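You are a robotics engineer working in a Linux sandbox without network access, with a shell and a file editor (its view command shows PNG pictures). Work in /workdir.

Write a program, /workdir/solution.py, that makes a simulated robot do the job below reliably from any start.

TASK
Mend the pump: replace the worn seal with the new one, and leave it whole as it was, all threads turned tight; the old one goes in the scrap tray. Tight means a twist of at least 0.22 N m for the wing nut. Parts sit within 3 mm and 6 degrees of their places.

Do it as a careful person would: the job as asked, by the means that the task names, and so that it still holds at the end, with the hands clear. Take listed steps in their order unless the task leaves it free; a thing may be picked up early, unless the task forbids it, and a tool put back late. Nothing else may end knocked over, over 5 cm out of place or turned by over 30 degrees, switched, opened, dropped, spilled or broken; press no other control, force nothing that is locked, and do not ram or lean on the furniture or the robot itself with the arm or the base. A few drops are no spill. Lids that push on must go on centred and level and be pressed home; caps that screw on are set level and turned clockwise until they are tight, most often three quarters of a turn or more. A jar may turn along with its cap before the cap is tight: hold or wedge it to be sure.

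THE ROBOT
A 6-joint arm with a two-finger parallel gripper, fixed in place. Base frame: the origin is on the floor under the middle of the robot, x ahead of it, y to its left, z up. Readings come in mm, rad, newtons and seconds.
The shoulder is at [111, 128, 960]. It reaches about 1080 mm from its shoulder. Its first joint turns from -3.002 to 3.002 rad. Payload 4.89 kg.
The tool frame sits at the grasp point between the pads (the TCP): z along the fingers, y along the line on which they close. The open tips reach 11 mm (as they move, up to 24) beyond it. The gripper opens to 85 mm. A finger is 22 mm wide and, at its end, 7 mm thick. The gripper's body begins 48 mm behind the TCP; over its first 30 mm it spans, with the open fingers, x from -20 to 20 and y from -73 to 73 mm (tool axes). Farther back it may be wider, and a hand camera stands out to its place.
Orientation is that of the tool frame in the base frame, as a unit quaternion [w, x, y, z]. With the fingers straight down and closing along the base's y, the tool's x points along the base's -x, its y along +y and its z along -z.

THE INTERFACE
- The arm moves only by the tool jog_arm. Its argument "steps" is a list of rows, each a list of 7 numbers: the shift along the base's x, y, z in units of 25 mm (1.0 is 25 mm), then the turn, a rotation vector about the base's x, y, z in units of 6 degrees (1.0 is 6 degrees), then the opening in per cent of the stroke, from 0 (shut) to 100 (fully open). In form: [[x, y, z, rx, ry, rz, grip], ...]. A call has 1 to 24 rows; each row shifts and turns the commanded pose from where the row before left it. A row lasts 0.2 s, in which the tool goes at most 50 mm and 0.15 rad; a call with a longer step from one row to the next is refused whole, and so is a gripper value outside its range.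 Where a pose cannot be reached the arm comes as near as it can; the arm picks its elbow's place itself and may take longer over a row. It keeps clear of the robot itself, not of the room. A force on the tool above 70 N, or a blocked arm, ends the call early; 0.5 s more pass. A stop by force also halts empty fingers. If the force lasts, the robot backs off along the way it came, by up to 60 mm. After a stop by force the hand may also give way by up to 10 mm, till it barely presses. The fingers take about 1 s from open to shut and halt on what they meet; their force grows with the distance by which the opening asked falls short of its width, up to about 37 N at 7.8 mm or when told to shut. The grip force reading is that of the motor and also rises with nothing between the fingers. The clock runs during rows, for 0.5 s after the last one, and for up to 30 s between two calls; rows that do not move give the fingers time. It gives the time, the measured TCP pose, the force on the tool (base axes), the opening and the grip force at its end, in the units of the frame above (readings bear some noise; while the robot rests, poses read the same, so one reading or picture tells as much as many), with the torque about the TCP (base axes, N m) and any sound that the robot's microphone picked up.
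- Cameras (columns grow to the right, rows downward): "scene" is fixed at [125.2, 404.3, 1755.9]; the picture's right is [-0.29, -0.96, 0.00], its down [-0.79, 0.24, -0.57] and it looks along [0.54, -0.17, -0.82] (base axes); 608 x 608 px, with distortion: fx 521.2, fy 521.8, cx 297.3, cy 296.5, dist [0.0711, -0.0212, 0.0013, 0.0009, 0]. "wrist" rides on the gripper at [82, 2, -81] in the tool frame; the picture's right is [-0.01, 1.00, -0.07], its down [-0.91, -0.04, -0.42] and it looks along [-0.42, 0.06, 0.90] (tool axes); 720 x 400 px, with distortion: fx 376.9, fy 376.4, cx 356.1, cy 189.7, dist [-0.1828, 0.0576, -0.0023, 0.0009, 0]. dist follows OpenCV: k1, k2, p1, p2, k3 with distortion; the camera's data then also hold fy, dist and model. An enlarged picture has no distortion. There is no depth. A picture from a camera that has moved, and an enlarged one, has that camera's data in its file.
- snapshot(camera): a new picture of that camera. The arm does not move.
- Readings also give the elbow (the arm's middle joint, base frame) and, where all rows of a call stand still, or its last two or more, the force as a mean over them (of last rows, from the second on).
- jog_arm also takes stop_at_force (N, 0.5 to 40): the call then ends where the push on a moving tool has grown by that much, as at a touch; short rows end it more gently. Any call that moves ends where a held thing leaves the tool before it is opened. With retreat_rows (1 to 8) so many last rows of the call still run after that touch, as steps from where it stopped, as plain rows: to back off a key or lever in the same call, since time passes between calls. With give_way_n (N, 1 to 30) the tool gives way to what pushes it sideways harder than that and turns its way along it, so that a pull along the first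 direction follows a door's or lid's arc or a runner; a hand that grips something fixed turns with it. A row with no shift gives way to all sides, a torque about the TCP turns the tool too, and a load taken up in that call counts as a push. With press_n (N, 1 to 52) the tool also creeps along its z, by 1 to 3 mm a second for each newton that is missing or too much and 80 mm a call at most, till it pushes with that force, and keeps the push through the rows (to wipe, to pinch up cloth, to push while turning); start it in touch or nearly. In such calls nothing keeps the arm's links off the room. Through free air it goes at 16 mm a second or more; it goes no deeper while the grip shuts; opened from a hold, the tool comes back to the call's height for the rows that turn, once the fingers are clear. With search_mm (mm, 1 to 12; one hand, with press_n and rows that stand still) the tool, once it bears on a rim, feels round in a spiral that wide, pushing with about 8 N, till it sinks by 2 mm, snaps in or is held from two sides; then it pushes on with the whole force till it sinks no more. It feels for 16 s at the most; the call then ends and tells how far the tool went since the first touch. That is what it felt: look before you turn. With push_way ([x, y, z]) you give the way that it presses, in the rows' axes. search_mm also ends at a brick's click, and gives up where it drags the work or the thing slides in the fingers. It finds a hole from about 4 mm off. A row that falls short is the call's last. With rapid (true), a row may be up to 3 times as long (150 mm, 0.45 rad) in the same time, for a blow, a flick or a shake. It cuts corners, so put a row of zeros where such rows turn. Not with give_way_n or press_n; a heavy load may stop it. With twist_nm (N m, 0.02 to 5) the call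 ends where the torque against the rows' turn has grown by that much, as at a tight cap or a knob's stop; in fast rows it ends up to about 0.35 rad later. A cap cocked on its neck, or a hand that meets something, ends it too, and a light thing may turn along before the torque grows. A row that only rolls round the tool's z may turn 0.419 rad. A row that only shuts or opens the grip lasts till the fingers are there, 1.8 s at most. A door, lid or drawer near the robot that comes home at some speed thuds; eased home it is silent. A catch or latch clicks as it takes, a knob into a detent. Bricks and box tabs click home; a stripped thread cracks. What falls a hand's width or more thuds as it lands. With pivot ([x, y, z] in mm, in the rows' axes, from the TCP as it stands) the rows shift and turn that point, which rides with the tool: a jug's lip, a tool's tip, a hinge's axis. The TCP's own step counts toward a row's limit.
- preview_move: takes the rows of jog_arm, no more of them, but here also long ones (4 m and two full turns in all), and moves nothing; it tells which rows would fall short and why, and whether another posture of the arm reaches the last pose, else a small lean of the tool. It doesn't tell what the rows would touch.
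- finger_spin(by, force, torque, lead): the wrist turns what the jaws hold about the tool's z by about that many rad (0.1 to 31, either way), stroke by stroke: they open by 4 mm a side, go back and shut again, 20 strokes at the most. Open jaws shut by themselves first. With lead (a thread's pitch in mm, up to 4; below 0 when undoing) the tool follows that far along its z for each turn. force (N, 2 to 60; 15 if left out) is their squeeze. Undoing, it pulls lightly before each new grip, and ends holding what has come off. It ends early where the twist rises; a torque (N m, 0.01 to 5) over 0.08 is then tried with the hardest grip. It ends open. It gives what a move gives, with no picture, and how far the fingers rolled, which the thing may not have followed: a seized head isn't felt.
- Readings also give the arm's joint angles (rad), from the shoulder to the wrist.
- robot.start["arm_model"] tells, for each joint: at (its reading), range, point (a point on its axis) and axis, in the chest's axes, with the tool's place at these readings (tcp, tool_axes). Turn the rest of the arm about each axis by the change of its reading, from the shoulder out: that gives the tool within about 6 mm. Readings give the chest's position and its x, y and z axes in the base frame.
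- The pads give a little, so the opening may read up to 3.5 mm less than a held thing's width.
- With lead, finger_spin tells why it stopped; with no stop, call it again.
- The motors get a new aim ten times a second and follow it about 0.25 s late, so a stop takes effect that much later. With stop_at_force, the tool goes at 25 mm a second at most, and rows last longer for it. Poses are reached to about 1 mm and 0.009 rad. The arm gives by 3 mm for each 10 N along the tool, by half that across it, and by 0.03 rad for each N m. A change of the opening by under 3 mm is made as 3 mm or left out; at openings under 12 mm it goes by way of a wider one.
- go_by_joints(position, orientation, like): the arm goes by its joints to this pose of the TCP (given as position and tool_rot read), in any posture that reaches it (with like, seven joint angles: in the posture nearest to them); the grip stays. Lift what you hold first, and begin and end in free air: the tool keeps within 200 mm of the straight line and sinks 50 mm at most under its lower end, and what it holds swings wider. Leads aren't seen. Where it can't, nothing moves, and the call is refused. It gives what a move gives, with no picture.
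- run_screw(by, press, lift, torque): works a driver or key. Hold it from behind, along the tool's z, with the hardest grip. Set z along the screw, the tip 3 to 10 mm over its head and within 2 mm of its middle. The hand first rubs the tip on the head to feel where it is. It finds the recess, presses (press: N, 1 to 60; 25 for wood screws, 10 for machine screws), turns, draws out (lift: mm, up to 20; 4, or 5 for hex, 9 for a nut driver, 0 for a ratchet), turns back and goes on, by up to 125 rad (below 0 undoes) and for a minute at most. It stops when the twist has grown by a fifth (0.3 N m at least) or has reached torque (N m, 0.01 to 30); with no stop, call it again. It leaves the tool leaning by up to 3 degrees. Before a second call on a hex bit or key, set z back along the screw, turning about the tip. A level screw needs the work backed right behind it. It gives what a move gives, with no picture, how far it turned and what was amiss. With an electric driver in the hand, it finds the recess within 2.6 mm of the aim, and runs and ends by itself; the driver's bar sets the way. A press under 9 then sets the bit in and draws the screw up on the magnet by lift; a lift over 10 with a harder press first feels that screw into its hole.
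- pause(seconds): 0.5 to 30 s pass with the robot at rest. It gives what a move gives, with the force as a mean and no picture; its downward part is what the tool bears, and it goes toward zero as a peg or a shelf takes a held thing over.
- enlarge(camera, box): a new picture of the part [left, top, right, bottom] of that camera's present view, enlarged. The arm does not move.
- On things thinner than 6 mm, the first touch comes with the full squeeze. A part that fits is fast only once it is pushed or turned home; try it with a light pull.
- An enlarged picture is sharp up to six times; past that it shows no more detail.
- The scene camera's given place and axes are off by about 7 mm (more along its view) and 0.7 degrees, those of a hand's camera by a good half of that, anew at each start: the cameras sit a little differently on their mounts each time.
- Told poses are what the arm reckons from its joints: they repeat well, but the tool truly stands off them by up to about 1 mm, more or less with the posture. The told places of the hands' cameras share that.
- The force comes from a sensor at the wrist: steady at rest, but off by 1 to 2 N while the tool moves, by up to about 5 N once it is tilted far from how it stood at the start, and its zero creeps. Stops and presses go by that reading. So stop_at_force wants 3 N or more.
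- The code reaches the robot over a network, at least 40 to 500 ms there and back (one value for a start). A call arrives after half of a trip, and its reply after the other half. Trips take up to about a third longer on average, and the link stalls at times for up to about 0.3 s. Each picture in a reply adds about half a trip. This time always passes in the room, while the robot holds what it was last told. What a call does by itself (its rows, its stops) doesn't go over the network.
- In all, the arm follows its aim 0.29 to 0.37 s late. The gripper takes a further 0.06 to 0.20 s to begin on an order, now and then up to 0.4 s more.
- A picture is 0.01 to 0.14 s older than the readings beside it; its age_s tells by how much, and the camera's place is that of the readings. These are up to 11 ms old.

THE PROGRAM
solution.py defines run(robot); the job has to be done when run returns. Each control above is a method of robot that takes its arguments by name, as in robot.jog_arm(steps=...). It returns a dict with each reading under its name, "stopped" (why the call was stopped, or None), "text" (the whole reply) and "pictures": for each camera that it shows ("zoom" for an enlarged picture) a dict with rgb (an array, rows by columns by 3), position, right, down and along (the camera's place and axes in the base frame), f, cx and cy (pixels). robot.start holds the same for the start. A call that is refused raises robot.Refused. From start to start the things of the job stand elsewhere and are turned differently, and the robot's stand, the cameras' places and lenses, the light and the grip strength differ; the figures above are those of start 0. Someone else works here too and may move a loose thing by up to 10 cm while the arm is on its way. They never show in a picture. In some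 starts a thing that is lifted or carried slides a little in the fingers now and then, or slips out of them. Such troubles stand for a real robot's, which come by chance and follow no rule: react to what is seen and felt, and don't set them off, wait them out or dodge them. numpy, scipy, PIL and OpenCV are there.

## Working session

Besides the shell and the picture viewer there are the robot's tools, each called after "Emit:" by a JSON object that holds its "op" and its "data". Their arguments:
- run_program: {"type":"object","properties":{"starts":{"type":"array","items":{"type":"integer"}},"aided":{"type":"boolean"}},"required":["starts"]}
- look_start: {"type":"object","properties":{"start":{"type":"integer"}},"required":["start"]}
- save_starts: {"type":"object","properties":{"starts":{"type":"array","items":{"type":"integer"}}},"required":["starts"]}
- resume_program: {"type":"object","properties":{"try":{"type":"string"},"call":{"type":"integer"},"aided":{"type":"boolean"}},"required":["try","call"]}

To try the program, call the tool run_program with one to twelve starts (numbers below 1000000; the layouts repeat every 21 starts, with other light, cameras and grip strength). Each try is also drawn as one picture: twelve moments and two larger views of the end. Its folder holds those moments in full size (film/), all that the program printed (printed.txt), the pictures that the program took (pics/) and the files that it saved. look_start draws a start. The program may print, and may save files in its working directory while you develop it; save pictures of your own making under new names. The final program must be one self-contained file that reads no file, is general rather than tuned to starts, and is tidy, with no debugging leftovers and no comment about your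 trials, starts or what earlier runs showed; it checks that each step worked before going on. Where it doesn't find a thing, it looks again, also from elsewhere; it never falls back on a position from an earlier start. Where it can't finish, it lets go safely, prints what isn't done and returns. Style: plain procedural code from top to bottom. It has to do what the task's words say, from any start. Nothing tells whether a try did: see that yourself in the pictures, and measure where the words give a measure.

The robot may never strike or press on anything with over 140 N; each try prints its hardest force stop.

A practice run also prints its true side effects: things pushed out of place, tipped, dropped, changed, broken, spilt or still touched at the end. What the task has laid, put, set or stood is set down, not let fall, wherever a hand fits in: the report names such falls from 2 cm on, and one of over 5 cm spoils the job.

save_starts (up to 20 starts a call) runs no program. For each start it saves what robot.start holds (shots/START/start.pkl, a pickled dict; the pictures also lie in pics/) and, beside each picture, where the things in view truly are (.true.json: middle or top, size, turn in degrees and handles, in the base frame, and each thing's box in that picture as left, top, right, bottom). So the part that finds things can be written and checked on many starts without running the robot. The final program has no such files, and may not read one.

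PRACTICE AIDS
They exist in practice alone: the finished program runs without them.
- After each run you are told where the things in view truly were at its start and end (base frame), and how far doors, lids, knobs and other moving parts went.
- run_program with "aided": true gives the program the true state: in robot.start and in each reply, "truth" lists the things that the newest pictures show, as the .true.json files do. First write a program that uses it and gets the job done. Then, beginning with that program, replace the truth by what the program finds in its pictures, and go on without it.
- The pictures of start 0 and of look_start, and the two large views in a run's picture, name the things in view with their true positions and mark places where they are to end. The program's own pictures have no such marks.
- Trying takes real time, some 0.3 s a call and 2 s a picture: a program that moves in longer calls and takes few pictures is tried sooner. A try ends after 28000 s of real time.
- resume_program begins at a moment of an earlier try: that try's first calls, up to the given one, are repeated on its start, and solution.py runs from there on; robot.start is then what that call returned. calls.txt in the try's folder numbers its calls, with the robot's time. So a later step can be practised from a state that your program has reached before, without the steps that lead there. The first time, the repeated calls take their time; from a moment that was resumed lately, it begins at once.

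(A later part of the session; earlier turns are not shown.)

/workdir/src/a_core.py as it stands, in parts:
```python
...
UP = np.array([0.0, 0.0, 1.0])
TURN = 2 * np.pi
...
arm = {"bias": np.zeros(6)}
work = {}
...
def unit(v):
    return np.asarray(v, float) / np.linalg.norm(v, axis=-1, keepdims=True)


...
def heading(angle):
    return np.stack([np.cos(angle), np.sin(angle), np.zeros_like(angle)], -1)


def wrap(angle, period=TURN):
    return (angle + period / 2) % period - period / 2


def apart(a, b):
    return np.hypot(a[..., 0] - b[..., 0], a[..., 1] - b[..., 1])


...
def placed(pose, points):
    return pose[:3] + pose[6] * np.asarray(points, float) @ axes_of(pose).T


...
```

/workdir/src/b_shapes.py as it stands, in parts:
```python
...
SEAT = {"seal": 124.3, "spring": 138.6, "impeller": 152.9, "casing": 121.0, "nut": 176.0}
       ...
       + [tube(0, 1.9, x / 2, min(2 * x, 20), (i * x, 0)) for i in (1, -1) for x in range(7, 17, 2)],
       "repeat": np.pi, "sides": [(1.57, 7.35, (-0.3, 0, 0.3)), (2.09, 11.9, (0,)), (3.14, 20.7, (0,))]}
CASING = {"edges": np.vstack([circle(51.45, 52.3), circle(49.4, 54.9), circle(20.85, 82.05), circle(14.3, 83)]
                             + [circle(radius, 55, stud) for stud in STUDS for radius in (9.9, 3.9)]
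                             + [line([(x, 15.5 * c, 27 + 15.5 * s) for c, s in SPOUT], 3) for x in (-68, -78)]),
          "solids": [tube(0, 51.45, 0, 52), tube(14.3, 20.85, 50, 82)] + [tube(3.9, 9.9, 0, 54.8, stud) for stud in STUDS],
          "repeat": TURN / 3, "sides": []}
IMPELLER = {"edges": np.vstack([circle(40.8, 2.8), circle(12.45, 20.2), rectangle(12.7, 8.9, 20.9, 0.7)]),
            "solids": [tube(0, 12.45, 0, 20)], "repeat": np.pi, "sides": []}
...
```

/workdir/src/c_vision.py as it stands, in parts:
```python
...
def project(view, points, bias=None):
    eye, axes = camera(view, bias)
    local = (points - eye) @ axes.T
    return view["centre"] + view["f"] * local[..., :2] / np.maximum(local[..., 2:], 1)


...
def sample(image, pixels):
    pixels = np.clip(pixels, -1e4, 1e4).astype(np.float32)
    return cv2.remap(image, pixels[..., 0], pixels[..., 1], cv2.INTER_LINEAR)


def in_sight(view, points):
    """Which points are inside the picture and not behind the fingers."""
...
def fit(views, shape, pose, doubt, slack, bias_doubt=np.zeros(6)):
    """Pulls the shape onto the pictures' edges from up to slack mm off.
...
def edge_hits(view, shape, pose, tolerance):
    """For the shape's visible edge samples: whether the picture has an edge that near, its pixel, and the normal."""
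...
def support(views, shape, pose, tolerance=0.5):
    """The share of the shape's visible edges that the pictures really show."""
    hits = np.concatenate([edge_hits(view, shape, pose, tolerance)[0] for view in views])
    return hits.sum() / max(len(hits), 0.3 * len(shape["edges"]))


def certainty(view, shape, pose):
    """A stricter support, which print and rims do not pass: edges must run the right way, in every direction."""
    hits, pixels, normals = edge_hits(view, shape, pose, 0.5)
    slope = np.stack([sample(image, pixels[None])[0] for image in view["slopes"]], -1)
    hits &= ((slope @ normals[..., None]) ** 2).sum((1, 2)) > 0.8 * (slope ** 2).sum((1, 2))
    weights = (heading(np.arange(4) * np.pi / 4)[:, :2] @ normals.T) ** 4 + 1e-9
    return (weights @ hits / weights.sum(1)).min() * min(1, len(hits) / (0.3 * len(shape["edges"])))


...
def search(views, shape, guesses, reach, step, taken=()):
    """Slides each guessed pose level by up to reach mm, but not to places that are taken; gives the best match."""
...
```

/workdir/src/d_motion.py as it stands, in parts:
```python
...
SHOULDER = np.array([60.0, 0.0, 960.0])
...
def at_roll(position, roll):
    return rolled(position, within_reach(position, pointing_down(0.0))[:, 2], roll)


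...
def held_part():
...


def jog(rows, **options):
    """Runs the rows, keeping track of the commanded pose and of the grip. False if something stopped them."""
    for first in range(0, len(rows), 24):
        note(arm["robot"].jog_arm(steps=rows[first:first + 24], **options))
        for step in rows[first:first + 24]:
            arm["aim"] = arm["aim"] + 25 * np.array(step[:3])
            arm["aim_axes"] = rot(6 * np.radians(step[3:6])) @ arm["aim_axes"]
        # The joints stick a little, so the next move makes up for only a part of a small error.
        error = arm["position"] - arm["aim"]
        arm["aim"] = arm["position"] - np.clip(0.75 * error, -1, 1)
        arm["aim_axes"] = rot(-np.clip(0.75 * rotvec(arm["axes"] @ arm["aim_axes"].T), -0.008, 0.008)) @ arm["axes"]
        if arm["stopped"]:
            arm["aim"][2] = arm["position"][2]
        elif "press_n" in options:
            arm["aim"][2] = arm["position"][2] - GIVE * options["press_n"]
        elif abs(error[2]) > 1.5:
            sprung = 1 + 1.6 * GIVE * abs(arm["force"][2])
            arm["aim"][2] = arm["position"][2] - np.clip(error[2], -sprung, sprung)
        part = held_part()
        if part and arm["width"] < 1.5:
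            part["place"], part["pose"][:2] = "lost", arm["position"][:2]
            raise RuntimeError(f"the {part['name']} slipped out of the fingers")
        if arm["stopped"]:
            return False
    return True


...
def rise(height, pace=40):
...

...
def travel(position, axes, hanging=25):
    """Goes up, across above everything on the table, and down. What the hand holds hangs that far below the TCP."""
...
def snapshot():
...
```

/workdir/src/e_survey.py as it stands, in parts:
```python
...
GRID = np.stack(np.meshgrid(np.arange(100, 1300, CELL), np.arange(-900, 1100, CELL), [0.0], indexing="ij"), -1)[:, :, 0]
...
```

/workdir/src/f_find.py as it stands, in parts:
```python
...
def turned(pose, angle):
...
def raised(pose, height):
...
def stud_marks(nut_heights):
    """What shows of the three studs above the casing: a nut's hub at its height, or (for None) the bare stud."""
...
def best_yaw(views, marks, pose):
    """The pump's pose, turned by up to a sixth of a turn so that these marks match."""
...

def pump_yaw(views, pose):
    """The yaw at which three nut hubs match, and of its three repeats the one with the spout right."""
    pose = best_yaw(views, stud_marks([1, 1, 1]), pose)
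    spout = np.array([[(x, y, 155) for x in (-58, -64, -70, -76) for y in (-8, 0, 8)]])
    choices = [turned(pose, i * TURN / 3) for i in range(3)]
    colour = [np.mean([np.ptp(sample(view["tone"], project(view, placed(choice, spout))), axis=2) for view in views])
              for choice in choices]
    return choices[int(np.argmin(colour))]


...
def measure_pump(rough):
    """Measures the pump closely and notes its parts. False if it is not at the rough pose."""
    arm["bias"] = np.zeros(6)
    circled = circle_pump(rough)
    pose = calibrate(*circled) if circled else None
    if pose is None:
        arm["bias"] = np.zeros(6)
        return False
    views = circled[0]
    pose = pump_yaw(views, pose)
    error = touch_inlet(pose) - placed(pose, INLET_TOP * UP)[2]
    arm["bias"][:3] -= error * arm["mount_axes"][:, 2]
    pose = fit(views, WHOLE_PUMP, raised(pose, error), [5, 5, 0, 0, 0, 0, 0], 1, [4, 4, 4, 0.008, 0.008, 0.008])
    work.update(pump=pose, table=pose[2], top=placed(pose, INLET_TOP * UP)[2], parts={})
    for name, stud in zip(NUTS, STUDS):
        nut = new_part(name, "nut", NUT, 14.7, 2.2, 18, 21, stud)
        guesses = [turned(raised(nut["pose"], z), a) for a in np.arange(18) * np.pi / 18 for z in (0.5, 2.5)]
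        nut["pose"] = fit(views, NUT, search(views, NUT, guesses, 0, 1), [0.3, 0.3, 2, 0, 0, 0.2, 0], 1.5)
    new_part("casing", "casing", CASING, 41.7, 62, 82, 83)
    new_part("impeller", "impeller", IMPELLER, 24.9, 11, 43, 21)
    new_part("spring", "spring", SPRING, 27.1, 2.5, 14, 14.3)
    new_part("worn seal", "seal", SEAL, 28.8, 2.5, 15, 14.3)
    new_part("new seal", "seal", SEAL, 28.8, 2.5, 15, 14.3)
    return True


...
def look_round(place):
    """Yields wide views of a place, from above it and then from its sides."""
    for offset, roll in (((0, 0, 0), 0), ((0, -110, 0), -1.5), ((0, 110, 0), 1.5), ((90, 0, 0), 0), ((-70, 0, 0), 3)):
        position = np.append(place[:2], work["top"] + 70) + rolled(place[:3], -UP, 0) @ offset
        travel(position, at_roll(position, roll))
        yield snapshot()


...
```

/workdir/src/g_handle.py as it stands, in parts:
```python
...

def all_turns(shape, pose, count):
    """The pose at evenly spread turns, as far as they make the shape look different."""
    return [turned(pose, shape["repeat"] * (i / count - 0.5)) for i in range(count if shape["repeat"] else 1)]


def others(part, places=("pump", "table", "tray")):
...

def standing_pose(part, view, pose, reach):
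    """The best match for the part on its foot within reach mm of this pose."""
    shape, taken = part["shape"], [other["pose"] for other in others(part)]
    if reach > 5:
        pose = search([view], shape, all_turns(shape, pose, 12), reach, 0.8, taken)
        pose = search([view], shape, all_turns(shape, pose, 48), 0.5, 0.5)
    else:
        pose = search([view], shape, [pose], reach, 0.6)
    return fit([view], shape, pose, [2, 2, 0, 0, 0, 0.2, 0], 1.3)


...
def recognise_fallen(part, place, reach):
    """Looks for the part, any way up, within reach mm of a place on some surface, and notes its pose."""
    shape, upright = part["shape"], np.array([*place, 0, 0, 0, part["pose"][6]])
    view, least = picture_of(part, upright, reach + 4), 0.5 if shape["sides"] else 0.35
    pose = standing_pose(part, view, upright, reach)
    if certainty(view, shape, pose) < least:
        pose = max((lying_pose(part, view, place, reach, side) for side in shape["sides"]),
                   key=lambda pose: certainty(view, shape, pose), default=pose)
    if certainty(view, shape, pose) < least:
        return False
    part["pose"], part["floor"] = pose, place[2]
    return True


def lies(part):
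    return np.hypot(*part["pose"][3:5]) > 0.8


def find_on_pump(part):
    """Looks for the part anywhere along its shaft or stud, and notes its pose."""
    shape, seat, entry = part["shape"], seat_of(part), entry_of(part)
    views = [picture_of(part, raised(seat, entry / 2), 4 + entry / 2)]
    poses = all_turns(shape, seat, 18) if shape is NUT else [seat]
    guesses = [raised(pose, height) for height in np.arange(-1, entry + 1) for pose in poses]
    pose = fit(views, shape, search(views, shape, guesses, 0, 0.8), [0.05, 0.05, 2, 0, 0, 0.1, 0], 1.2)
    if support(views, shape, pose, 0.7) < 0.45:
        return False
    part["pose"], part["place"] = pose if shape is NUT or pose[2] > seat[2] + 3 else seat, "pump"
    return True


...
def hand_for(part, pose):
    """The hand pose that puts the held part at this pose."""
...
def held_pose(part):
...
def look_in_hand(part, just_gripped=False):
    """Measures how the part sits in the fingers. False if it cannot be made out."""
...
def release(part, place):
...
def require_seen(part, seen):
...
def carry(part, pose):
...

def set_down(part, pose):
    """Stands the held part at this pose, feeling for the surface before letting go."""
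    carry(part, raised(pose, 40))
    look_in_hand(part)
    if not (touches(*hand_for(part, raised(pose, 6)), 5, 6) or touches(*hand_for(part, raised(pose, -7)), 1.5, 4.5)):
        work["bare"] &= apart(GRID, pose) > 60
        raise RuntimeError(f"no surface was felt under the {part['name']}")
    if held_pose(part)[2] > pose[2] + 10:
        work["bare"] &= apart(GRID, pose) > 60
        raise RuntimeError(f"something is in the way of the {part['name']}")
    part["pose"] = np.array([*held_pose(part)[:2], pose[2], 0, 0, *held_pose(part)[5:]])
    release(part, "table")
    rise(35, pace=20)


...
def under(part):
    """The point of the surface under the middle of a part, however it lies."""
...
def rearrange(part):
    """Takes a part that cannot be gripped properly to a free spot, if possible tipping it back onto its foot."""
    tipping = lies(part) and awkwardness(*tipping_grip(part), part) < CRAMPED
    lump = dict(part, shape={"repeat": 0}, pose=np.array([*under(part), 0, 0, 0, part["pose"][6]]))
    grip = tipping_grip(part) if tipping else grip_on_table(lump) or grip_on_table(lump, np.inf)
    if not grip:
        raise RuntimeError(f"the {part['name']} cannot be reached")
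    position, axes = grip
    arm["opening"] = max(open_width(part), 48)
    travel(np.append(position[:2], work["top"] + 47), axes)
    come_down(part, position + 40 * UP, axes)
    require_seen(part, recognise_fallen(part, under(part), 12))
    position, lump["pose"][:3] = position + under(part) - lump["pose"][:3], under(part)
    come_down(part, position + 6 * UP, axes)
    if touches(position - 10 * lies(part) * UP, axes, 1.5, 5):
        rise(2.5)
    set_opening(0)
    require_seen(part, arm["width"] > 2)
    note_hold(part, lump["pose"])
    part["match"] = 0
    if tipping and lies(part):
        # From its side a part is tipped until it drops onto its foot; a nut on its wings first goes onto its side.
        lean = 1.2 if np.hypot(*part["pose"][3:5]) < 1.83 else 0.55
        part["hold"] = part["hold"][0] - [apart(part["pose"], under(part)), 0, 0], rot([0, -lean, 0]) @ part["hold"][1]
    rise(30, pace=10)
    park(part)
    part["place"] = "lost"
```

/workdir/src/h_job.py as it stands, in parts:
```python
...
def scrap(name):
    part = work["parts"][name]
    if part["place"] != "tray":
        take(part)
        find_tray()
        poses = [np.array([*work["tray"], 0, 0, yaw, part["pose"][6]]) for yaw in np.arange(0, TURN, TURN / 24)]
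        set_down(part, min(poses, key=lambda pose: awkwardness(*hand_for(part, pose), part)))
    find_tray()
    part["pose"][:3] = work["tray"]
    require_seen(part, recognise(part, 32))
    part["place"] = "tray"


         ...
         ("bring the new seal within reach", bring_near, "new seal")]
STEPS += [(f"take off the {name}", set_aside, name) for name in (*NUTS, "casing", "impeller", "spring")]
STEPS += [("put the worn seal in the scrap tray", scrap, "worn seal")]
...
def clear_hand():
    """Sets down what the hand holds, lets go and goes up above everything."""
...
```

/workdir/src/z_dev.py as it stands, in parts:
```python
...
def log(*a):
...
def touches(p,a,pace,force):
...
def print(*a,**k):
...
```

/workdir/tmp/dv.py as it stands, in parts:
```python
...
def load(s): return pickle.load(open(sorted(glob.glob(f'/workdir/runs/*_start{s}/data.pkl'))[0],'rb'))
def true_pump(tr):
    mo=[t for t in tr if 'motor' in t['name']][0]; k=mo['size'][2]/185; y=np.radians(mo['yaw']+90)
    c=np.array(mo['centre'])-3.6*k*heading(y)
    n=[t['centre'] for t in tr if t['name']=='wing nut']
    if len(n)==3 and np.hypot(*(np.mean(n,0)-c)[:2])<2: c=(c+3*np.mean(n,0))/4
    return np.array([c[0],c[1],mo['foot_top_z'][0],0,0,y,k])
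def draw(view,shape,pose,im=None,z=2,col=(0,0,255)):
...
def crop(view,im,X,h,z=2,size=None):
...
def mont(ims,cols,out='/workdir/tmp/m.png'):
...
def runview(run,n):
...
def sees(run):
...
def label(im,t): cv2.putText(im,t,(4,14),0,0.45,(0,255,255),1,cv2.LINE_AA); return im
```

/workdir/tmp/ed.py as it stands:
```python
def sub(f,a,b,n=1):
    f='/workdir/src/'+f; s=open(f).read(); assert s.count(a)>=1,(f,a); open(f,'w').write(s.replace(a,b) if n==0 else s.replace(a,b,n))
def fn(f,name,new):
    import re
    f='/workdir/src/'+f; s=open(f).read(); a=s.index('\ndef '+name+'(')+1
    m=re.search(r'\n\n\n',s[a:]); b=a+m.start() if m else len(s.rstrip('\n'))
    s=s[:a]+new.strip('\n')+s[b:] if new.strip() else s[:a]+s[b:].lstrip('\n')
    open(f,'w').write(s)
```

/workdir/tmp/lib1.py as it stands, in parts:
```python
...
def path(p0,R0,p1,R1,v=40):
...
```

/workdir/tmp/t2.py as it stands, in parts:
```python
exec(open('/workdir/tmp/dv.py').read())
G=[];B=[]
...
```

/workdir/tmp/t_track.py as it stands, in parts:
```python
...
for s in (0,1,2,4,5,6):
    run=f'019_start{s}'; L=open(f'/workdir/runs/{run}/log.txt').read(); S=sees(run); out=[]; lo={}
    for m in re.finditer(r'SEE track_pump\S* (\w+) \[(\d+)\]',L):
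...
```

```bash
cd /workdir && cat > tmp/ce.py <<'EOF'
exec(open('/workdir/tmp/dv.py').read())
import re
from multiprocessing import Pool
def one(d):
    run=os.path.basename(d); out=[]
    certs={}
    for l in open(d+'/log.txt'):
        m=re.search(r'CERT (\w+) (\d+) .*cert (\S+)',l)
        if m: certs.setdefault(int(m[2]),[]).append(float(m[3]))
    S=sees(run)
    for n in certs:
        v=runview(run,n)
        seen=[]
        for _,name,shape,pose,s in [x for x in S if x[0]==n]:
            if any(np.allclose(pose,p) for p in seen) or name not in('NUT','SPRING','SEAL','CASING','IMPELLER'): continue
            seen.append(pose); shape=globals()[name]
            key={'NUT':'wing nut','SPRING':'spring','CASING':'casing','IMPELLER':'impeller','SEAL':'seal'}[name]
            c=placed(pose,[0,0,{'NUT':10,'CASING':41,'IMPELLER':10}.get(name,7)])
            T=[t for t in v['truth'] if key in t['name'] and 'centre' in t and 'goal' not in t['name']]
            t=min(T,key=lambda t:np.linalg.norm(t['centre']-c),default=None)
            dist=np.linalg.norm(t['centre']-c) if t else 999
            tilt=np.degrees(np.hypot(*pose[3:5])); tt=t.get('tilt',0) if t else 0
            if name=='SPRING': tt=min(tt,180-tt); tilt=min(tilt,180-tilt)
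            lab='true' if dist<(9 if name=='CASING' else 5) and abs(tt-tilt)<12 else 'near' if dist<18 else 'false'
            hits,px,nm=edge_hits(v,shape,pose,0.5)
            slope=np.stack([sample(im,px[None])[0] for im in v['slopes']],-1)
            ok=hits&(((slope@nm[...,None])**2).sum((1,2))>0.8*(slope**2).sum((1,2)))
            out.append((run,n,name,lab,tilt,s,hits,ok,nm,len(shape['edges']),pose))
    return out
R=sum(Pool(8).map(one,sorted(glob.glob('/workdir/runs/02[45]_*'))),[])
pickle.dump(R,open('/workdir/tmp/ce.pkl','wb')); print(len(R))
EOF
python3 tmp/ce.py; cat > tmp/ce2.py <<'EOF'
exec(open('/workdir/tmp/dv.py').read())
R=pickle.load(open('/workdir/tmp/ce.pkl','rb'))
def cert(r,floor):
    ok,nm,N=r[7],r[8],r[9]
    w=(heading(np.arange(4)*np.pi/4)[:,:2]@nm.T)**4+1e-9
    return (w@ok/np.maximum(w.sum(1),floor*len(ok))).min()*min(1,len(ok)/(0.3*N))
for name in('NUT','SPRING'):
  for up in (True,False):
    for floor in (0,0.1,0.2):
        T=sorted(cert(r,floor) for r in R if r[2]==name and r[3]=='true' and (r[4]<20)==up); F=sorted(cert(r,floor) for r in R if r[2]==name and r[3]=='false' and (r[4]<20)==up)
        print(name,up,floor,len(T),np.array(T[:8]),'F',len(F),np.array(F[-8:]))
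EOF
python3 tmp/ce2.py
```

```text
1944
NUT True 0 54 [0.48 0.52 0.62 0.62 0.64 0.65 0.65 0.65] F 719 [0.26 0.26 0.26 0.27 0.27 0.28 0.28 0.45]
NUT True 0.1 54 [0.48 0.52 0.62 0.62 0.64 0.65 0.65 0.65] F 719 [0.26 0.26 0.26 0.27 0.27 0.28 0.28 0.45]
NUT True 0.2 54 [0.48 0.52 0.59 0.62 0.62 0.64 0.64 0.65] F 719 [0.26 0.26 0.26 0.27 0.27 0.28 0.28 0.45]
NUT False 0 27 [0.27 0.48 0.51 0.54 0.54 0.54 0.55 0.56] F 708 [0.37 0.37 0.37 0.38 0.39 0.39 0.69 0.75]
NUT False 0.1 27 [0.27 0.48 0.51 0.54 0.54 0.54 0.55 0.56] F 708 [0.37 0.37 0.37 0.38 0.39 0.39 0.69 0.75]
NUT False 0.2 27 [0.27 0.48 0.51 0.54 0.54 0.54 0.55 0.56] F 708 [0.37 0.37 0.37 0.38 0.39 0.39 0.69 0.75]
SPRING True 0 7 [0.97 0.98 0.98 0.98 0.98 1.   1.  ] F 149 [0.2  0.23 0.24 0.24 0.24 0.26 0.28 0.3 ]
SPRING True 0.1 7 [0.97 0.98 0.98 0.98 0.98 1.   1.  ] F 149 [0.2  0.23 0.24 0.24 0.24 0.26 0.28 0.3 ]
SPRING True 0.2 7 [0.97 0.98 0.98 0.98 0.98 1.   1.  ] F 149 [0.2  0.23 0.24 0.24 0.24 0.26 0.28 0.3 ]
SPRING False 0 19 [0.1  0.13 0.18 0.2  0.23 0.24 0.24 0.28] F 149 [0.59 0.6  0.61 0.63 0.64 0.7  0.7  0.71]
SPRING False 0.1 19 [0.04 0.05 0.13 0.14 0.2  0.23 0.24 0.24] F 149 [0.2  0.22 0.24 0.26 0.26 0.29 0.33 0.39]
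SPRING False 0.2 19 [0.02 0.03 0.07 0.1  0.15 0.16 0.17 0.18] F 149 [0.19 0.19 0.2  0.23 0.26 0.29 0.33 0.39]
```

```bash
cd /workdir && cat >> tmp/ce2.py <<'EOF'
print([(r[0],r[1],round(cert(r,.2),2)) for r in R if r[2]=='NUT' and r[3]=='false' and cert(r,.2)>.4])
print([(r[0][4:],r[1],round(cert(r,.2),2),round(r[6].mean(),2)) for r in R if r[2]=='SPRING' and r[3]!='false' and r[4]>20])
print([(r[0][4:],r[1],round(cert(r,.2),2),round(r[6].mean(),2)) for r in R if r[2]=='NUT' and r[3]!='false' and r[4]>20 and cert(r,.2)<.5])
ims=[]
for r in [r for r in R if (r[2]=='NUT' and r[3]=='false' and cert(r,.2)>.4)]+[r for r in R if r[2]=='SPRING' and r[3]!='false' and r[4]>20 and cert(r,.2)<.5][:15]:
    v=runview(r[0],r[1]); im=draw(v,globals()[r[2]],r[10],z=1); ims.append(label(crop(v,im,placed(r[10],[0,0,7]),28,z=1,size=240),'%s %d %.2f'%(r[0][9:],r[1],cert(r,.2))))
mont(ims,6)
EOF
python3 tmp/ce2.py | tail -3 | sed 's/np.float64//g; s/start//g'
```

```text
[('024_18', 168, (0.45)), ('024_18', 168, (0.75)), ('024_18', 172, (0.69))]
[('16', 502, (0.18), (0.87)), ('16', 508, (0.63), (0.87)), ('16', 512, (0.1), (0.54)), ('16', 516, (0.02), (0.59)), ('16', 534, (0.56), (0.84)), ('16', 538, (0.23), (0.61)), ('16', 542, (0.21), (0.85)), ('16', 546, (0.18), (0.61)), ('16', 550, (0.07), (0.88)), ('16', 556, (0.7), (0.85)), ('16', 560, (0.15), (0.51)), ('16', 564, (0.03), (0.63)), ('16', 570, (0.52), (0.66)), ('16', 574, (0.16), (0.72)), ('16', 578, (0.21), (0.84)), ('16', 582, (0.19), (0.54)), ('17', 498, (0.17), (0.9)), ('17', 504, (0.78), (0.84)), ('17', 508, (0.94), (0.99))]
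[('15', 136, (0.23), (0.55)), ('18', 190, (0.48), (0.59)), ('19', 243, (0.24), (0.37)), ('19', 254, (0.22), (0.49)), ('19', 265, (0.23), (0.4)), ('19', 276, (0.27), (0.4)), ('19', 287, (0.21), (0.48)), ('19', 298, (0.21), (0.48)), ('19', 309, (0.22), (0.5)), ('20', 184, (0.24), (0.48)), ('20', 191, (0.3), (0.39)), ('20', 194, (0.25), (0.47)), ('20', 262, (0.32), (0.45)), ('20', 269, (0.25), (0.39)), ('20', 272, (0.26), (0.43)), ('20', 279, (0.39), (0.67)), ('20', 340, (0.27), (0.5)), ('20', 347, (0.24), (0.47)), ('20', 350, (0.31), (0.54)), ('20', 418, (0.36), (0.45)), ('20', 425, (0.27), (0.46)), ('20', 428, (0.18), (0.46)), ('20', 496, (0.3), (0.43)), ('20', 503, (0.21), (0.38)), ('20', 506, (0.27), (0.51)), ('20', 513, (0.33), (0.64)), ('20', 574, (0.24), (0.36)), ('20', 581, (0.27), (0.46)), ('20', 584, (0.29), (0.52)), ('20', 591, (0.34), (0.67)), ('20', 651, (0.34), (0.54)), ('20', 658, (0.24), (0.39)), ('20', 661, (0.29), (0.52)), ('20', 668, (0.39), (0.64))]
```

View /workdir/tmp/m.png

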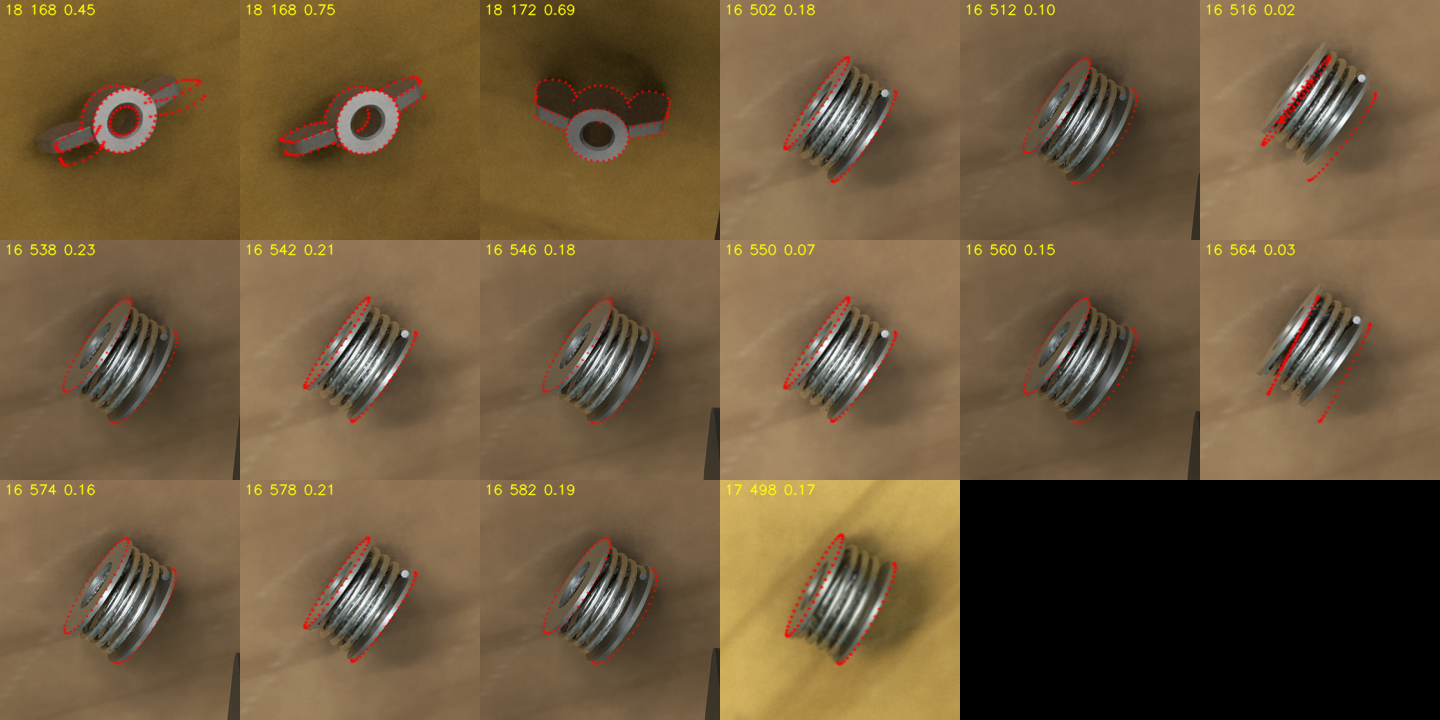

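```bash
cd /workdir && cat > tmp/e1.py <<'EOF'
exec(open('/workdir/tmp/ed.py').read())
sub('c_vision.py','''    weights = (heading(np.arange(4) * np.pi / 4)[:, :2] @ normals.T) ** 4 + 1e-9
    return (weights @ hits / weights.sum(1)).min() * min(1, len(hits) / (0.3 * len(shape["edges"])))''','''    weights = (heading(np.arange(4) * np.pi / 4)[:, :2] @ normals.T) ** 4
    shares = weights @ hits / np.maximum(weights.sum(1), 0.2 * len(hits))
    return shares.min() * min(1, len(hits) / (0.3 * len(shape["edges"])))''')
sub('g_handle.py','''    require_seen(part, recognise_fallen(part, under(part), 12))
''','''    recognise_fallen(part, under(part), 12)
''')
fn('c_vision.py','cast','')
EOF
python3 tmp/e1.py; grep -n 'cast(' src/*.py; sh build.sh; cat > tmp/ce3.py <<'EOF'
exec(open('/workdir/tmp/dv.py').read())
R=pickle.load(open('/workdir/tmp/ce.pkl','rb'))
ims=[]
for r in [r for r in R if r[2]=='NUT' and r[3]!='false' and r[4]>20 and (r[0][9:],r[1]) in (('20',184),('20',191),('20',194),('20',279),('19',243),('15',136))]:
    v=runview(r[0],r[1]); im=draw(v,globals()[r[2]],r[10],z=1); ims.append(label(crop(v,im,placed(r[10],[0,0,7]),30,z=1,size=250),'%s %d'%(r[0][9:],r[1])))
    print([(t['centre'],t.get('tilt'),t.get('foot_top_z')) for t in v['truth'] if 'wing' in t['name'] and apart(np.array(t['centre']),r[10])<20], r[10][:3])
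mont(ims,6)
EOF
python3 tmp/ce3.py
```

```text
[([741.0, -60.0, 928.0], 0, [917.0, 938.0])] [735.35 -43.25 936.27]
[([677.0, 419.0, 906.0], 90, [897.0, 916.0])] [676.29 419.18 919.17]
[([866.0, 359.0, 752.0], 42, [733.0, 772.0])] [860.43 360.07 759.45]
[([866.0, 359.0, 752.0], 42, [733.0, 772.0])] [873.6  354.16 751.01]
[([689.0, 428.0, 922.0], 0, [912.0, 932.0])] [693.16 418.71 931.21]
[([689.0, 428.0, 922.0], 0, [912.0, 932.0])] [686.16 436.84 930.89]
```

View /workdir/tmp/m.png

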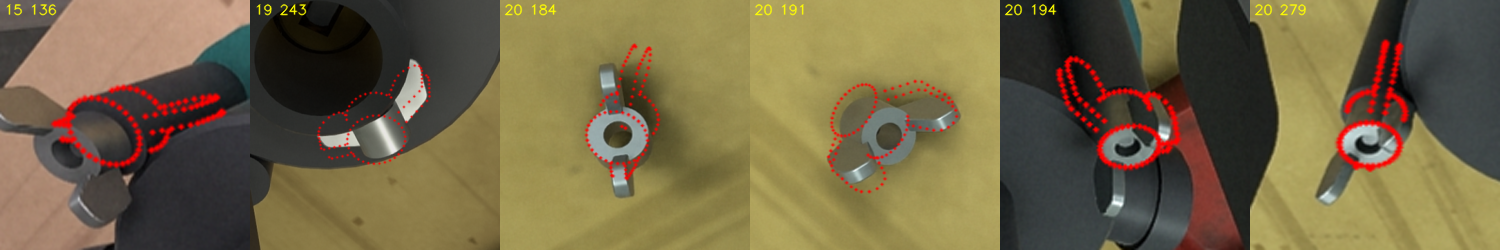

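```bash
cd /workdir && cat > tmp/e1.py <<'EOF'
exec(open('/workdir/tmp/ed.py').read())
sub('b_shapes.py','''"repeat": np.pi, "sides": [(1.57, 7.35, (-0.3, 0, 0.3)), (2.09, 11.9, (0,)), (3.14, 20.7, (0,))]}''','''"repeat": np.pi,
       "sides": [(0.73, 5.2, (1.57,)), (1.57, 7.35, (-0.3, 0, 0.3)), (2.09, 11.9, (0,)), (3.14, 20.7, (0,))]}''')
sub('g_handle.py','''return np.hypot(*part["pose"][3:5]) > 0.8''','''return np.hypot(*part["pose"][3:5]) > 0.45''')
sub('g_handle.py','''        lean = 1.2 if np.hypot(*part["pose"][3:5]) < 1.83 else 0.55
''','''        tilt = np.hypot(*part["pose"][3:5])
        lean = min(tilt, 1.2) if tilt < 1.83 else 0.55
''')
EOF
python3 tmp/e1.py; sh build.sh; tmp/L 024_13 508 512 150 | grep -v CERT;  tmp/L 024_13 528 545 200 | grep -v CERT; tmp/L 024_13 564 568 200 | grep -v CERT; python3 - <<'EOF'
import pickle,glob
f=sorted(glob.glob('/workdir/runs/024_start13/v/5[01]*.pkl'))
for g in f[-6:]:
    tr=pickle.load(open(g,'rb'))[5]; print(g[-7:],[(t['name'],t['centre'],t.get('tilt')) for t in tr if 'centre' in t and ('spring' in t['name'] or 'leaflet' in t['name'])])
EOF
```

```text
 508 961 reaches<travel [772.8 264.2 1004.5] ln 0.2 rl 0.00 F [-0.2,0.0,0.2] T [0.01,-0.01,-0.01] w 85.0 
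 511 961 !!! found spring [1039.18 358.8 750.38] 99 None
 512 968 reaches<travel [1030.1 344.4 982.1] ln 59.8 rl 2.47 F [1.1,-1.6,-2.0] T [0.44,0.06,0.31] w 48.3 
 530 1001 reaches<travel [1018.1 462.1 1004. ] ln 50.3 rl 1.50 F [1.2,-0.6,-0.1] T [0.09,0.18,0.14] w 85.0 hardest press of base,trunk or arm so far: 47 N
 536 1007 reaches<travel [954.7 335.2 1003.8] ln 17.6 rl 0.00 F [0.3,-0.6,-0.3] T [0.08,0.07,0.04] w 85.0 hardest press of base,trunk or arm so far: 47 N
 542 1014 reaches<travel [1030.7 351.8 1006.1] ln 75.9 rl 1.49 F [0.9,-2.3,0.1] T [0.11,0.16,0.36] w 85.0 the forearm leant on something,up to 30 N hardest press of base,trunk or arm so far: 47 N stop
 542 1014 !!! While trying to regain spring deck: the arm was stopped (stopped in row 18: the arm was blocked (forearm on something outside); the commanded pose is now the measured one).
 543 1017 reaches<travel [1039.9 353.7 1003.6] ln 42.8 rl -0.00 F [1.2,-0.6,0.7] T [0.06,0.24,0.1] w 85.0 hardest press of base,trunk or arm so far: 47 N stops so far: 1
 567 1045 reaches<travel [1030.1 352.5 1009.9] ln 77.7 rl 1.50 F [1.4,-2.0,0.0] T [0.09,0.14,0.35] w 85.0 the forearm leant on something,up to 21 N hardest press of base,trunk or arm so far: 47 N stop
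 567 1045 !!! While trying to regain spring deck: the arm was stopped (stopped in row 18: the arm was blocked; the commanded pose is now the measured one).
 567 1045 === CHECKPOINT 28 call 567 rt 1226 end
 567 1045 !!! Not done: regain spring deck; clearspring.
500.pkl [('seal spring', [611.0, 225.0, 756.0], 180)]
509.pkl [('seal spring', [542.0, 494.0, 762.0], 90)]
510.pkl []
511.pkl []
515.pkl [('pump leaflet', [1241.0, 271.0, 883.0], 0)]
519.pkl [('pump leaflet', [1241.0, 271.0, 883.0], 0)]
```

```bash
cd /workdir && cat > tmp/e1.py <<'EOF'
exec(open('/workdir/tmp/ed.py').read())
sub('b_shapes.py','"repeat": TURN / 3, "sides": []}','"repeat": TURN, "sides": []}')
fn('g_handle.py','all_turns','''def all_turns(shape, pose, step):
    """The pose at evenly spread turns, as far as they make the shape look different."""
    return [turned(pose, angle) for angle in np.arange(-shape["repeat"] / 2, (shape["repeat"] + step) / 2, step)]
''')
fn('g_handle.py','standing_pose','''def standing_pose(part, view, pose, reach):
    """The best match for the part on its foot within reach mm of this pose."""
    shape, taken = part["shape"], [other["pose"] for other in others(part)]
    if reach > 5:
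        pose = np.append(search([view], shape, all_turns(shape, pose, 0.25), reach, 0.8, taken)[:3], pose[3:])
        pose = search([view], shape, all_turns(shape, pose, 0.04), 0.5, 0.5)
    else:
        pose = search([view], shape, [pose], reach, 0.6)
    return fit([view], shape, pose, [2, 2, 0, 0, 0, 0.2, 0], 1.3)
''')
sub('g_handle.py','all_turns(shape, seat, 18)','all_turns(shape, seat, 0.17)')
sub('g_handle.py','''np.array([*place, 0, 0, 0, part["pose"][6]])
    view, least''','''np.array([*place, 0, 0, *part["pose"][5:]])
    view, least''')
sub('d_motion.py','''part["place"], part["pose"][:2] = "lost", arm["position"][:2]''','''part["place"], part["pose"] = "lost", held_pose(part)''')
sub('f_find.py','''        travel(position, at_roll(position, roll))
        yield snapshot()''','''        position -= unit((position - SHOULDER) * [1, 1, 0]) * max(apart(position, SHOULDER) - 860, 0)
        travel(position, at_roll(position, roll))
        yield snapshot()''')
EOF
python3 tmp/e1.py; sh build.sh; cat > tmp/cy.py <<'EOF'
exec(open('/workdir/tmp/dv.py').read())
import re
from multiprocessing import Pool
def one(d):
    run=os.path.basename(d); out=[]; S=sees(run); done=set()
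    for l in open(d+'/log.txt'):
        m=re.search(r'SEE recognise<pick_up\S* CASING \[(\d+)\]',l) or re.search(r'CERT CASING (\d+)',l)
        if not m or m[1] in done: continue
        done.add(m[1]); n=int(m[1]); v=runview(run,n); pose=[x for x in S if x[0]==n][0][3]
        t=[t for t in v['truth'] if t['name']=='pump casing' and apart(np.array(t['centre']),pose)<15]
        if not t: continue
        work['parts']={}; p0=pose.copy(); p0[5]=0; t0=time.time()
        p=standing_pose({'shape':CASING,'name':'c'},v,p0,14)
        sup=[support([v],dict(CASING,edges=CASING['edges'][-32:]),turned(p,a),0.8) for a in (0,TURN/3,-TURN/3)]
        out.append('%s %d err %.0f sup %.2f spout %s %.1fs'%(run[:3]+run[9:],n,np.degrees(wrap(p[5]-np.radians(t[0]['yaw']+90))),support([v],CASING,p),np.array(sup),time.time()-t0))
    return out
print('\n'.join(sum(Pool(8).map(one,sorted(glob.glob('/workdir/runs/02[145]_*'))),[])))
EOF
python3 tmp/cy.py
```

```text
0210 358 err -120 sup 0.86 spout [0.   0.28 0.05] 5.3s
02111 378 err 0 sup 0.85 spout [0.59 0.   0.  ] 6.8s
0212 333 err 120 sup 0.87 spout [0.   0.   0.69] 5.5s
0214 360 err 120 sup 0.87 spout [0.   0.11 0.59] 5.7s
0217 337 err 0 sup 0.81 spout [0.62 0.   0.  ] 6.8s
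0218 398 err 120 sup 0.77 spout [0.08 0.12 0.47] 5.7s
0219 350 err 120 sup 0.85 spout [0.   0.06 0.5 ] 4.5s
02413 391 err 0 sup 0.88 spout [0.69 0.   0.09] 4.7s
02413 394 err 0 sup 0.90 spout [0.63 0.   0.06] 5.5s
02415 472 err -120 sup 0.84 spout [0.   0.47 0.  ] 4.6s
02415 475 err -120 sup 0.89 spout [0.   0.16 0.  ] 5.8s
02416 401 err -0 sup 0.89 spout [0.72 0.09 0.19] 6.9s
02416 404 err 120 sup 0.87 spout [0.25 0.   0.53] 5.0s
02417 384 err -120 sup 0.77 spout [0.31 0.62 0.  ] 7.5s
02417 387 err -120 sup 0.77 spout [0.08 0.62 0.  ] 5.5s
02417 400 err -1 sup 0.67 spout [0.5  0.   0.31] 1.4s
02417 402 err -1 sup 0.78 spout [0.69 0.   0.08] 1.3s
02418 370 err 0 sup 0.89 spout [0.69 0.06 0.09] 4.2s
02418 373 err 0 sup 0.85 spout [0.47 0.04 0.45] 3.4s
02512 382 err 119 sup 0.86 spout [0.07 0.06 0.69] 5.1s
02513 380 err 120 sup 0.86 spout [0.   0.05 0.66] 6.8s
02514 370 err -120 sup 0.80 spout [0.04 0.34 0.  ] 6.4s
02515 391 err -0 sup 0.82 spout [0.12 0.   0.03] 5.9s
02516 399 err -120 sup 0.88 spout [0.   0.53 0.04] 5.3s
02517 385 err 120 sup 0.77 spout [0.   0.05 0.53] 5.0s
02518 340 err 120 sup 0.81 spout [0.   0.   0.59] 4.6s
02519 413 err -120 sup 0.87 spout [0.   0.69 0.  ] 4.6s
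02520 348 err -120 sup 0.82 spout [0.  0.5 0. ] 3.9s
0253 379 err -0 sup 0.86 spout [0.56 0.11 0.13] 3.0s
```

```bash
cd /workdir && cat > tmp/e1.py <<'EOF'
exec(open('/workdir/tmp/ed.py').read())
sub('b_shapes.py','"repeat": TURN, "sides": []}','"repeat": TURN / 3, "sides": []}')
fn('f_find.py','pump_yaw','''def spout_right(views, pose, height):
    """Of the pose's three turns that match the studs, the one with the grey spout where it is seen."""
    spout = np.array([[(x, y, height + 34) for x in (-58, -64, -70, -76) for y in (-8, 0, 8)]])
    choices = [turned(pose, i * TURN / 3) for i in range(3)]
    points = np.vstack([placed(choice, spout) for choice in choices])
    colour = np.hstack([np.ptp(sample(view["tone"], project(view, points)), axis=2) for view in views])
    seen = np.hstack([in_sight(view, points) for view in views])
    return choices[np.where(seen, colour, (colour * seen).max() / 2).mean(1).argmin()]
''')
sub('f_find.py','pose = pump_yaw(views, pose)','pose = spout_right(views, best_yaw(views, stud_marks([1, 1, 1]), pose), SEAT["casing"])')
sub('g_handle.py','''    part["pose"], part["floor"] = pose, place[2]''','''    part["pose"], part["floor"] = spout_right([view], pose, 0) if shape is CASING else pose, place[2]''')
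EOF
python3 tmp/e1.py; sh build.sh; python3 - <<'EOF'
s=open('/workdir/tmp/cy.py').read()
s=s.replace("sup=[support","""p=spout_right([v],p,0); spout = np.array([[(x, y,  34) for x in (-58, -64, -70, -76) for y in (-8, 0, 8)]]); pts=np.vstack([placed(turned(p,i*TURN/3),spout) for i in range(3)]); c=np.ptp(sample(v['tone'],project(v,pts)),axis=2); sn=in_sight(v,pts); sup=np.append(np.where(sn,c,(c*sn).max()/2).mean(1),sn.mean(1))
        _=[support""")
open('/workdir/tmp/cy.py','w').write(s)
EOF
OMP_NUM_THREADS=1 python3 tmp/cy.py | cut -c1-75 | paste - -; grep -E 'HOLD impeller|found impeller' runs/025_start3/log.txt | sed -E 's/ +/ /g' | cut -c1-150 | head -4
```

```text
0210 358 err 0 sup 0.83 spout [0.1  0.46 0.45 1.   0.92 0.92] 2.1s	02111 378 err 0 sup 0.85 spout [0.07 0.61 0.57 1.   0.92 0.92] 2.5s
0212 333 err 0 sup 0.90 spout [0.15 0.31 0.33 1.   1.   1.  ] 2.2s	0214 360 err 0 sup 0.88 spout [0.04 0.43 0.39 1.   0.75 0.83] 2.4s
0217 337 err 0 sup 0.80 spout [0.05 0.44 0.45 1.   1.   1.  ] 2.2s	0218 398 err -0 sup 0.77 spout [0.09 0.35 0.33 1.   1.   1.  ] 2.4s
0219 350 err -0 sup 0.84 spout [0.07 0.56 0.57 1.   0.92 0.92] 2.3s	02413 391 err 0 sup 0.88 spout [0.06 0.29 0.38 1.   1.   1.  ] 2.2s
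02413 394 err 0 sup 0.90 spout [0.08 0.31 0.36 0.92 0.92 1.  ] 2.3s	02415 472 err -0 sup 0.81 spout [0.04 0.19 0.16 1.   0.17 0.  ] 1.9s
02415 475 err -0 sup 0.88 spout [0.07 0.29 0.25 0.83 0.75 0.83] 2.2s	02416 401 err -0 sup 0.89 spout [0.07 0.3  0.41 1.   1.   1.  ] 1.9s
02416 404 err -0 sup 0.87 spout [0.07 0.31 0.31 1.   0.92 0.83] 2.2s	02417 384 err -0 sup 0.79 spout [0.03 0.65 0.53 1.   1.   1.  ] 2.6s
02417 387 err -0 sup 0.79 spout [0.04 0.57 0.52 1.   1.   1.  ] 2.1s	02417 400 err -1 sup 0.66 spout [0.04 0.69 0.59 1.   1.   1.  ] 0.9s
02417 402 err -1 sup 0.77 spout [0.04 0.58 0.52 1.   1.   1.  ] 0.5s	02418 370 err 0 sup 0.89 spout [0.02 0.61 0.63 1.   1.   1.  ] 1.9s
02418 373 err 0 sup 0.85 spout [0.03 0.6  0.55 1.   1.   1.  ] 2.2s	02512 382 err -1 sup 0.85 spout [0.06 0.27 0.27 1.   0.83 0.83] 2.4s
02513 380 err -0 sup 0.87 spout [0.08 0.33 0.29 1.   1.   0.92] 2.4s	02514 370 err 0 sup 0.79 spout [0.08 0.31 0.34 1.   0.75 0.92] 2.5s
02515 391 err -0 sup 0.82 spout [0.05 0.33 0.34 1.   1.   1.  ] 2.2s	02516 399 err -0 sup 0.88 spout [0.07 0.32 0.31 1.   0.92 0.83] 2.1s
02517 385 err -0 sup 0.78 spout [0.04 0.53 0.48 1.   0.92 0.92] 2.2s	02518 340 err 0 sup 0.79 spout [0.03 0.57 0.58 1.   0.92 0.92] 2.1s
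02519 413 err 0 sup 0.88 spout [0.03 0.38 0.4  1.   0.92 0.92] 1.3s	02520 348 err -0 sup 0.80 spout [0.1  0.37 0.37 1.   0.83 0.83] 1.3s
0253 379 err -0 sup 0.86 spout [0.06 0.33 0.36 1.   0.75 0.83] 1.3s	
 221 423 HOLD impeller True [-0.74 -0.21 34.7 ] [0.14 0.41] est [841.31 -24.01 882.7 ] true ([842.0, -23.0, 894.0], -45.0, 0, 883.0)
 226 431 HOLD impeller True [-1.02 -0.5 34.7 ] [0.05 0.04] est [656.22 355.79 770.69] true ([657.0, 356.0, 782.0], -75.0, 0, 771.0)
 348 591 !!! found impeller [672.06 408.16 730.9 ] 0 ([673.0, 409.0, 742.0], -74.0, 0, 731.0)
 359 603 HOLD impeller True [ 0.26 -0.18 34.81] [-0.13 -0.47] est [671.7 409.06 730.89] true ([673.0, 410.0, 742.0], -74.0, 0, 731.0)
```

```bash
cd /workdir && grep -c 'hardest press' runs/025_*/log.txt | tr '\n' ' '; for s in 12 13 15 16 17 18 19 20; do grep -m1 -B3 'hardest press' runs/024_start$s/log.txt | grep -v 'CERT\|SEE' | sed -E 's/ +/ /g' | cut -c1-200 | sed "s/^/$s/"; done; sed -n '/^def clear_hand/,$p' src/h_job.py
```

```text
runs/025_start12/log.txt:0 runs/025_start13/log.txt:0 runs/025_start14/log.txt:0 runs/025_start15/log.txt:0 runs/025_start16/log.txt:0 runs/025_start17/log.txt:0 runs/025_start18/log.txt:0 runs/025_start19/log.txt:0 runs/025_start20/log.txt:0 runs/025_start3/log.txt:0 13 511 961 !!! found spring [1039.18 358.8 750.38] 99 None
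13 512 968 reaches<move<travel [1030.1 344.4 982.1] ln 59.8 rl 2.47 F [1.1, -1.6, -2.0] T [0.44, 0.06, 0.31] w 48.3 
13 513 974 reaches<touches<touches [1030.2 344.4 864.2] ln 59.8 rl 2.47 F [0.6, -1.8, -0.9] T [0.34, 0.1, 0.28] w 48.3 
13 514 977 reaches<touches<touches [1031.1 343. 817.2] ln 60.1 rl 2.47 F [0.7, -2.0, -1.6] T [0.41, 0.07, 0.32] w 48.3 the forearm leant on something, up to 55 N hardest press of base, trunk or arm so f
17 322 647 reaches<move<travel [727.8 475. 813. ] ln 68.6 rl 2.01 F [0.4, 1.7, -3.2] T [0.26, 0.04, 0.0] w 33.3 
17 323 647 HOLD third wing nut True [-19.42 0.25 22.04] [53.39 -0.03] est [728.09 488.44 786.88] true ([728.0, 487.0, 798.0], 164.0, 21, 784.0)
17 324 650 reaches<touches<touches [738.1 478.1 796.5] ln 68.2 rl 1.22 F [-0.2, 0.9, -2.8] T [0.24, 0.12, -0.03] w 33.3 the wrist leant on something, up to 79 N hardest press of base, trunk or arm so fa
def clear_hand():
    """Sets down what the hand holds, lets go and goes up above everything."""
    part = held_part()
    if part:
        rise(65, pace=5)
        park(part)
    elif arm["opening"] == 0:
        set_opening(min(arm["width"] + 17, FULL_OPENING))
    if arm["aim"][2] < work.get("top", 0) + 40:
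        rise(work["top"] + 45 - arm["aim"][2], pace=20)


def attempt(label, step, *arguments):
    """Tries a step a few times, each time afresh from where things then are. True once it has worked."""
    for again in range(7):
        try:
            if again:
                clear_hand()
            if work.get("pump lost"):
                find_pump_again()
            step(*arguments)
            return True
        except (RuntimeError, arm["robot"].Refused) as trouble:
            print(f"While trying to {label}: {trouble}.")
        if arm["knocks"] > 1:
            break
    return False


def run(robot):
    work.clear()
    wake(robot)
    left = list(STEPS)
    while left and attempt(*left[0]):
        left.pop(0)
    work["pump lost"] = False
    attempt("get the hand clear", clear_hand)
    print("Not done: " + "; ".join(step[0] for step in left) + "." if left else "The pump is mended.")
```

```bash
cd /workdir && cat > tmp/e1.py <<'EOF'
exec(open('/workdir/tmp/ed.py').read())
fn('g_handle.py','set_down','''def set_down(part, pose):
    """Stands the held part at this pose, feeling for the surface before letting go."""
    position, axes = hand_for(part, pose)
    carry(part, raised(pose, 40))
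    look_in_hand(part)
    felt = touches(position + 6 * UP, axes, 5, 6) or touches(position - 7 * UP, axes, 1.5, 4.5)
    if not felt or held_pose(part)[2] > pose[2] + 10:
        work["bare"] &= apart(GRID, pose) > 60
        raise RuntimeError(f"the surface under the {part['name']} was not felt where it should be")
    part["pose"] = np.array([*held_pose(part)[:2], pose[2], 0, 0, *held_pose(part)[5:]])
    release(part, "table")
    rise(35, pace=20)
''')
sub('h_job.py','''def attempt(label''','''def let_go():
    """The last resort for a part that finds no proper place: it is lowered onto whatever is below."""
    part = held_part()
    if part:
        touches(np.append(arm["aim"][:2], work["table"]), arm["aim_axes"], 5, 5)
        release(part, "lost")
    clear_hand()


def attempt(label''')
sub('h_job.py','''    work["pump lost"] = False
    attempt("get the hand clear", clear_hand)
''','''    work["pump lost"], arm["knocks"] = False, 0
    if not attempt("get the hand clear", clear_hand):
        attempt("let go", let_go)
''')
EOF
python3 tmp/e1.py; sh build.sh
```

```text
(no output)
```

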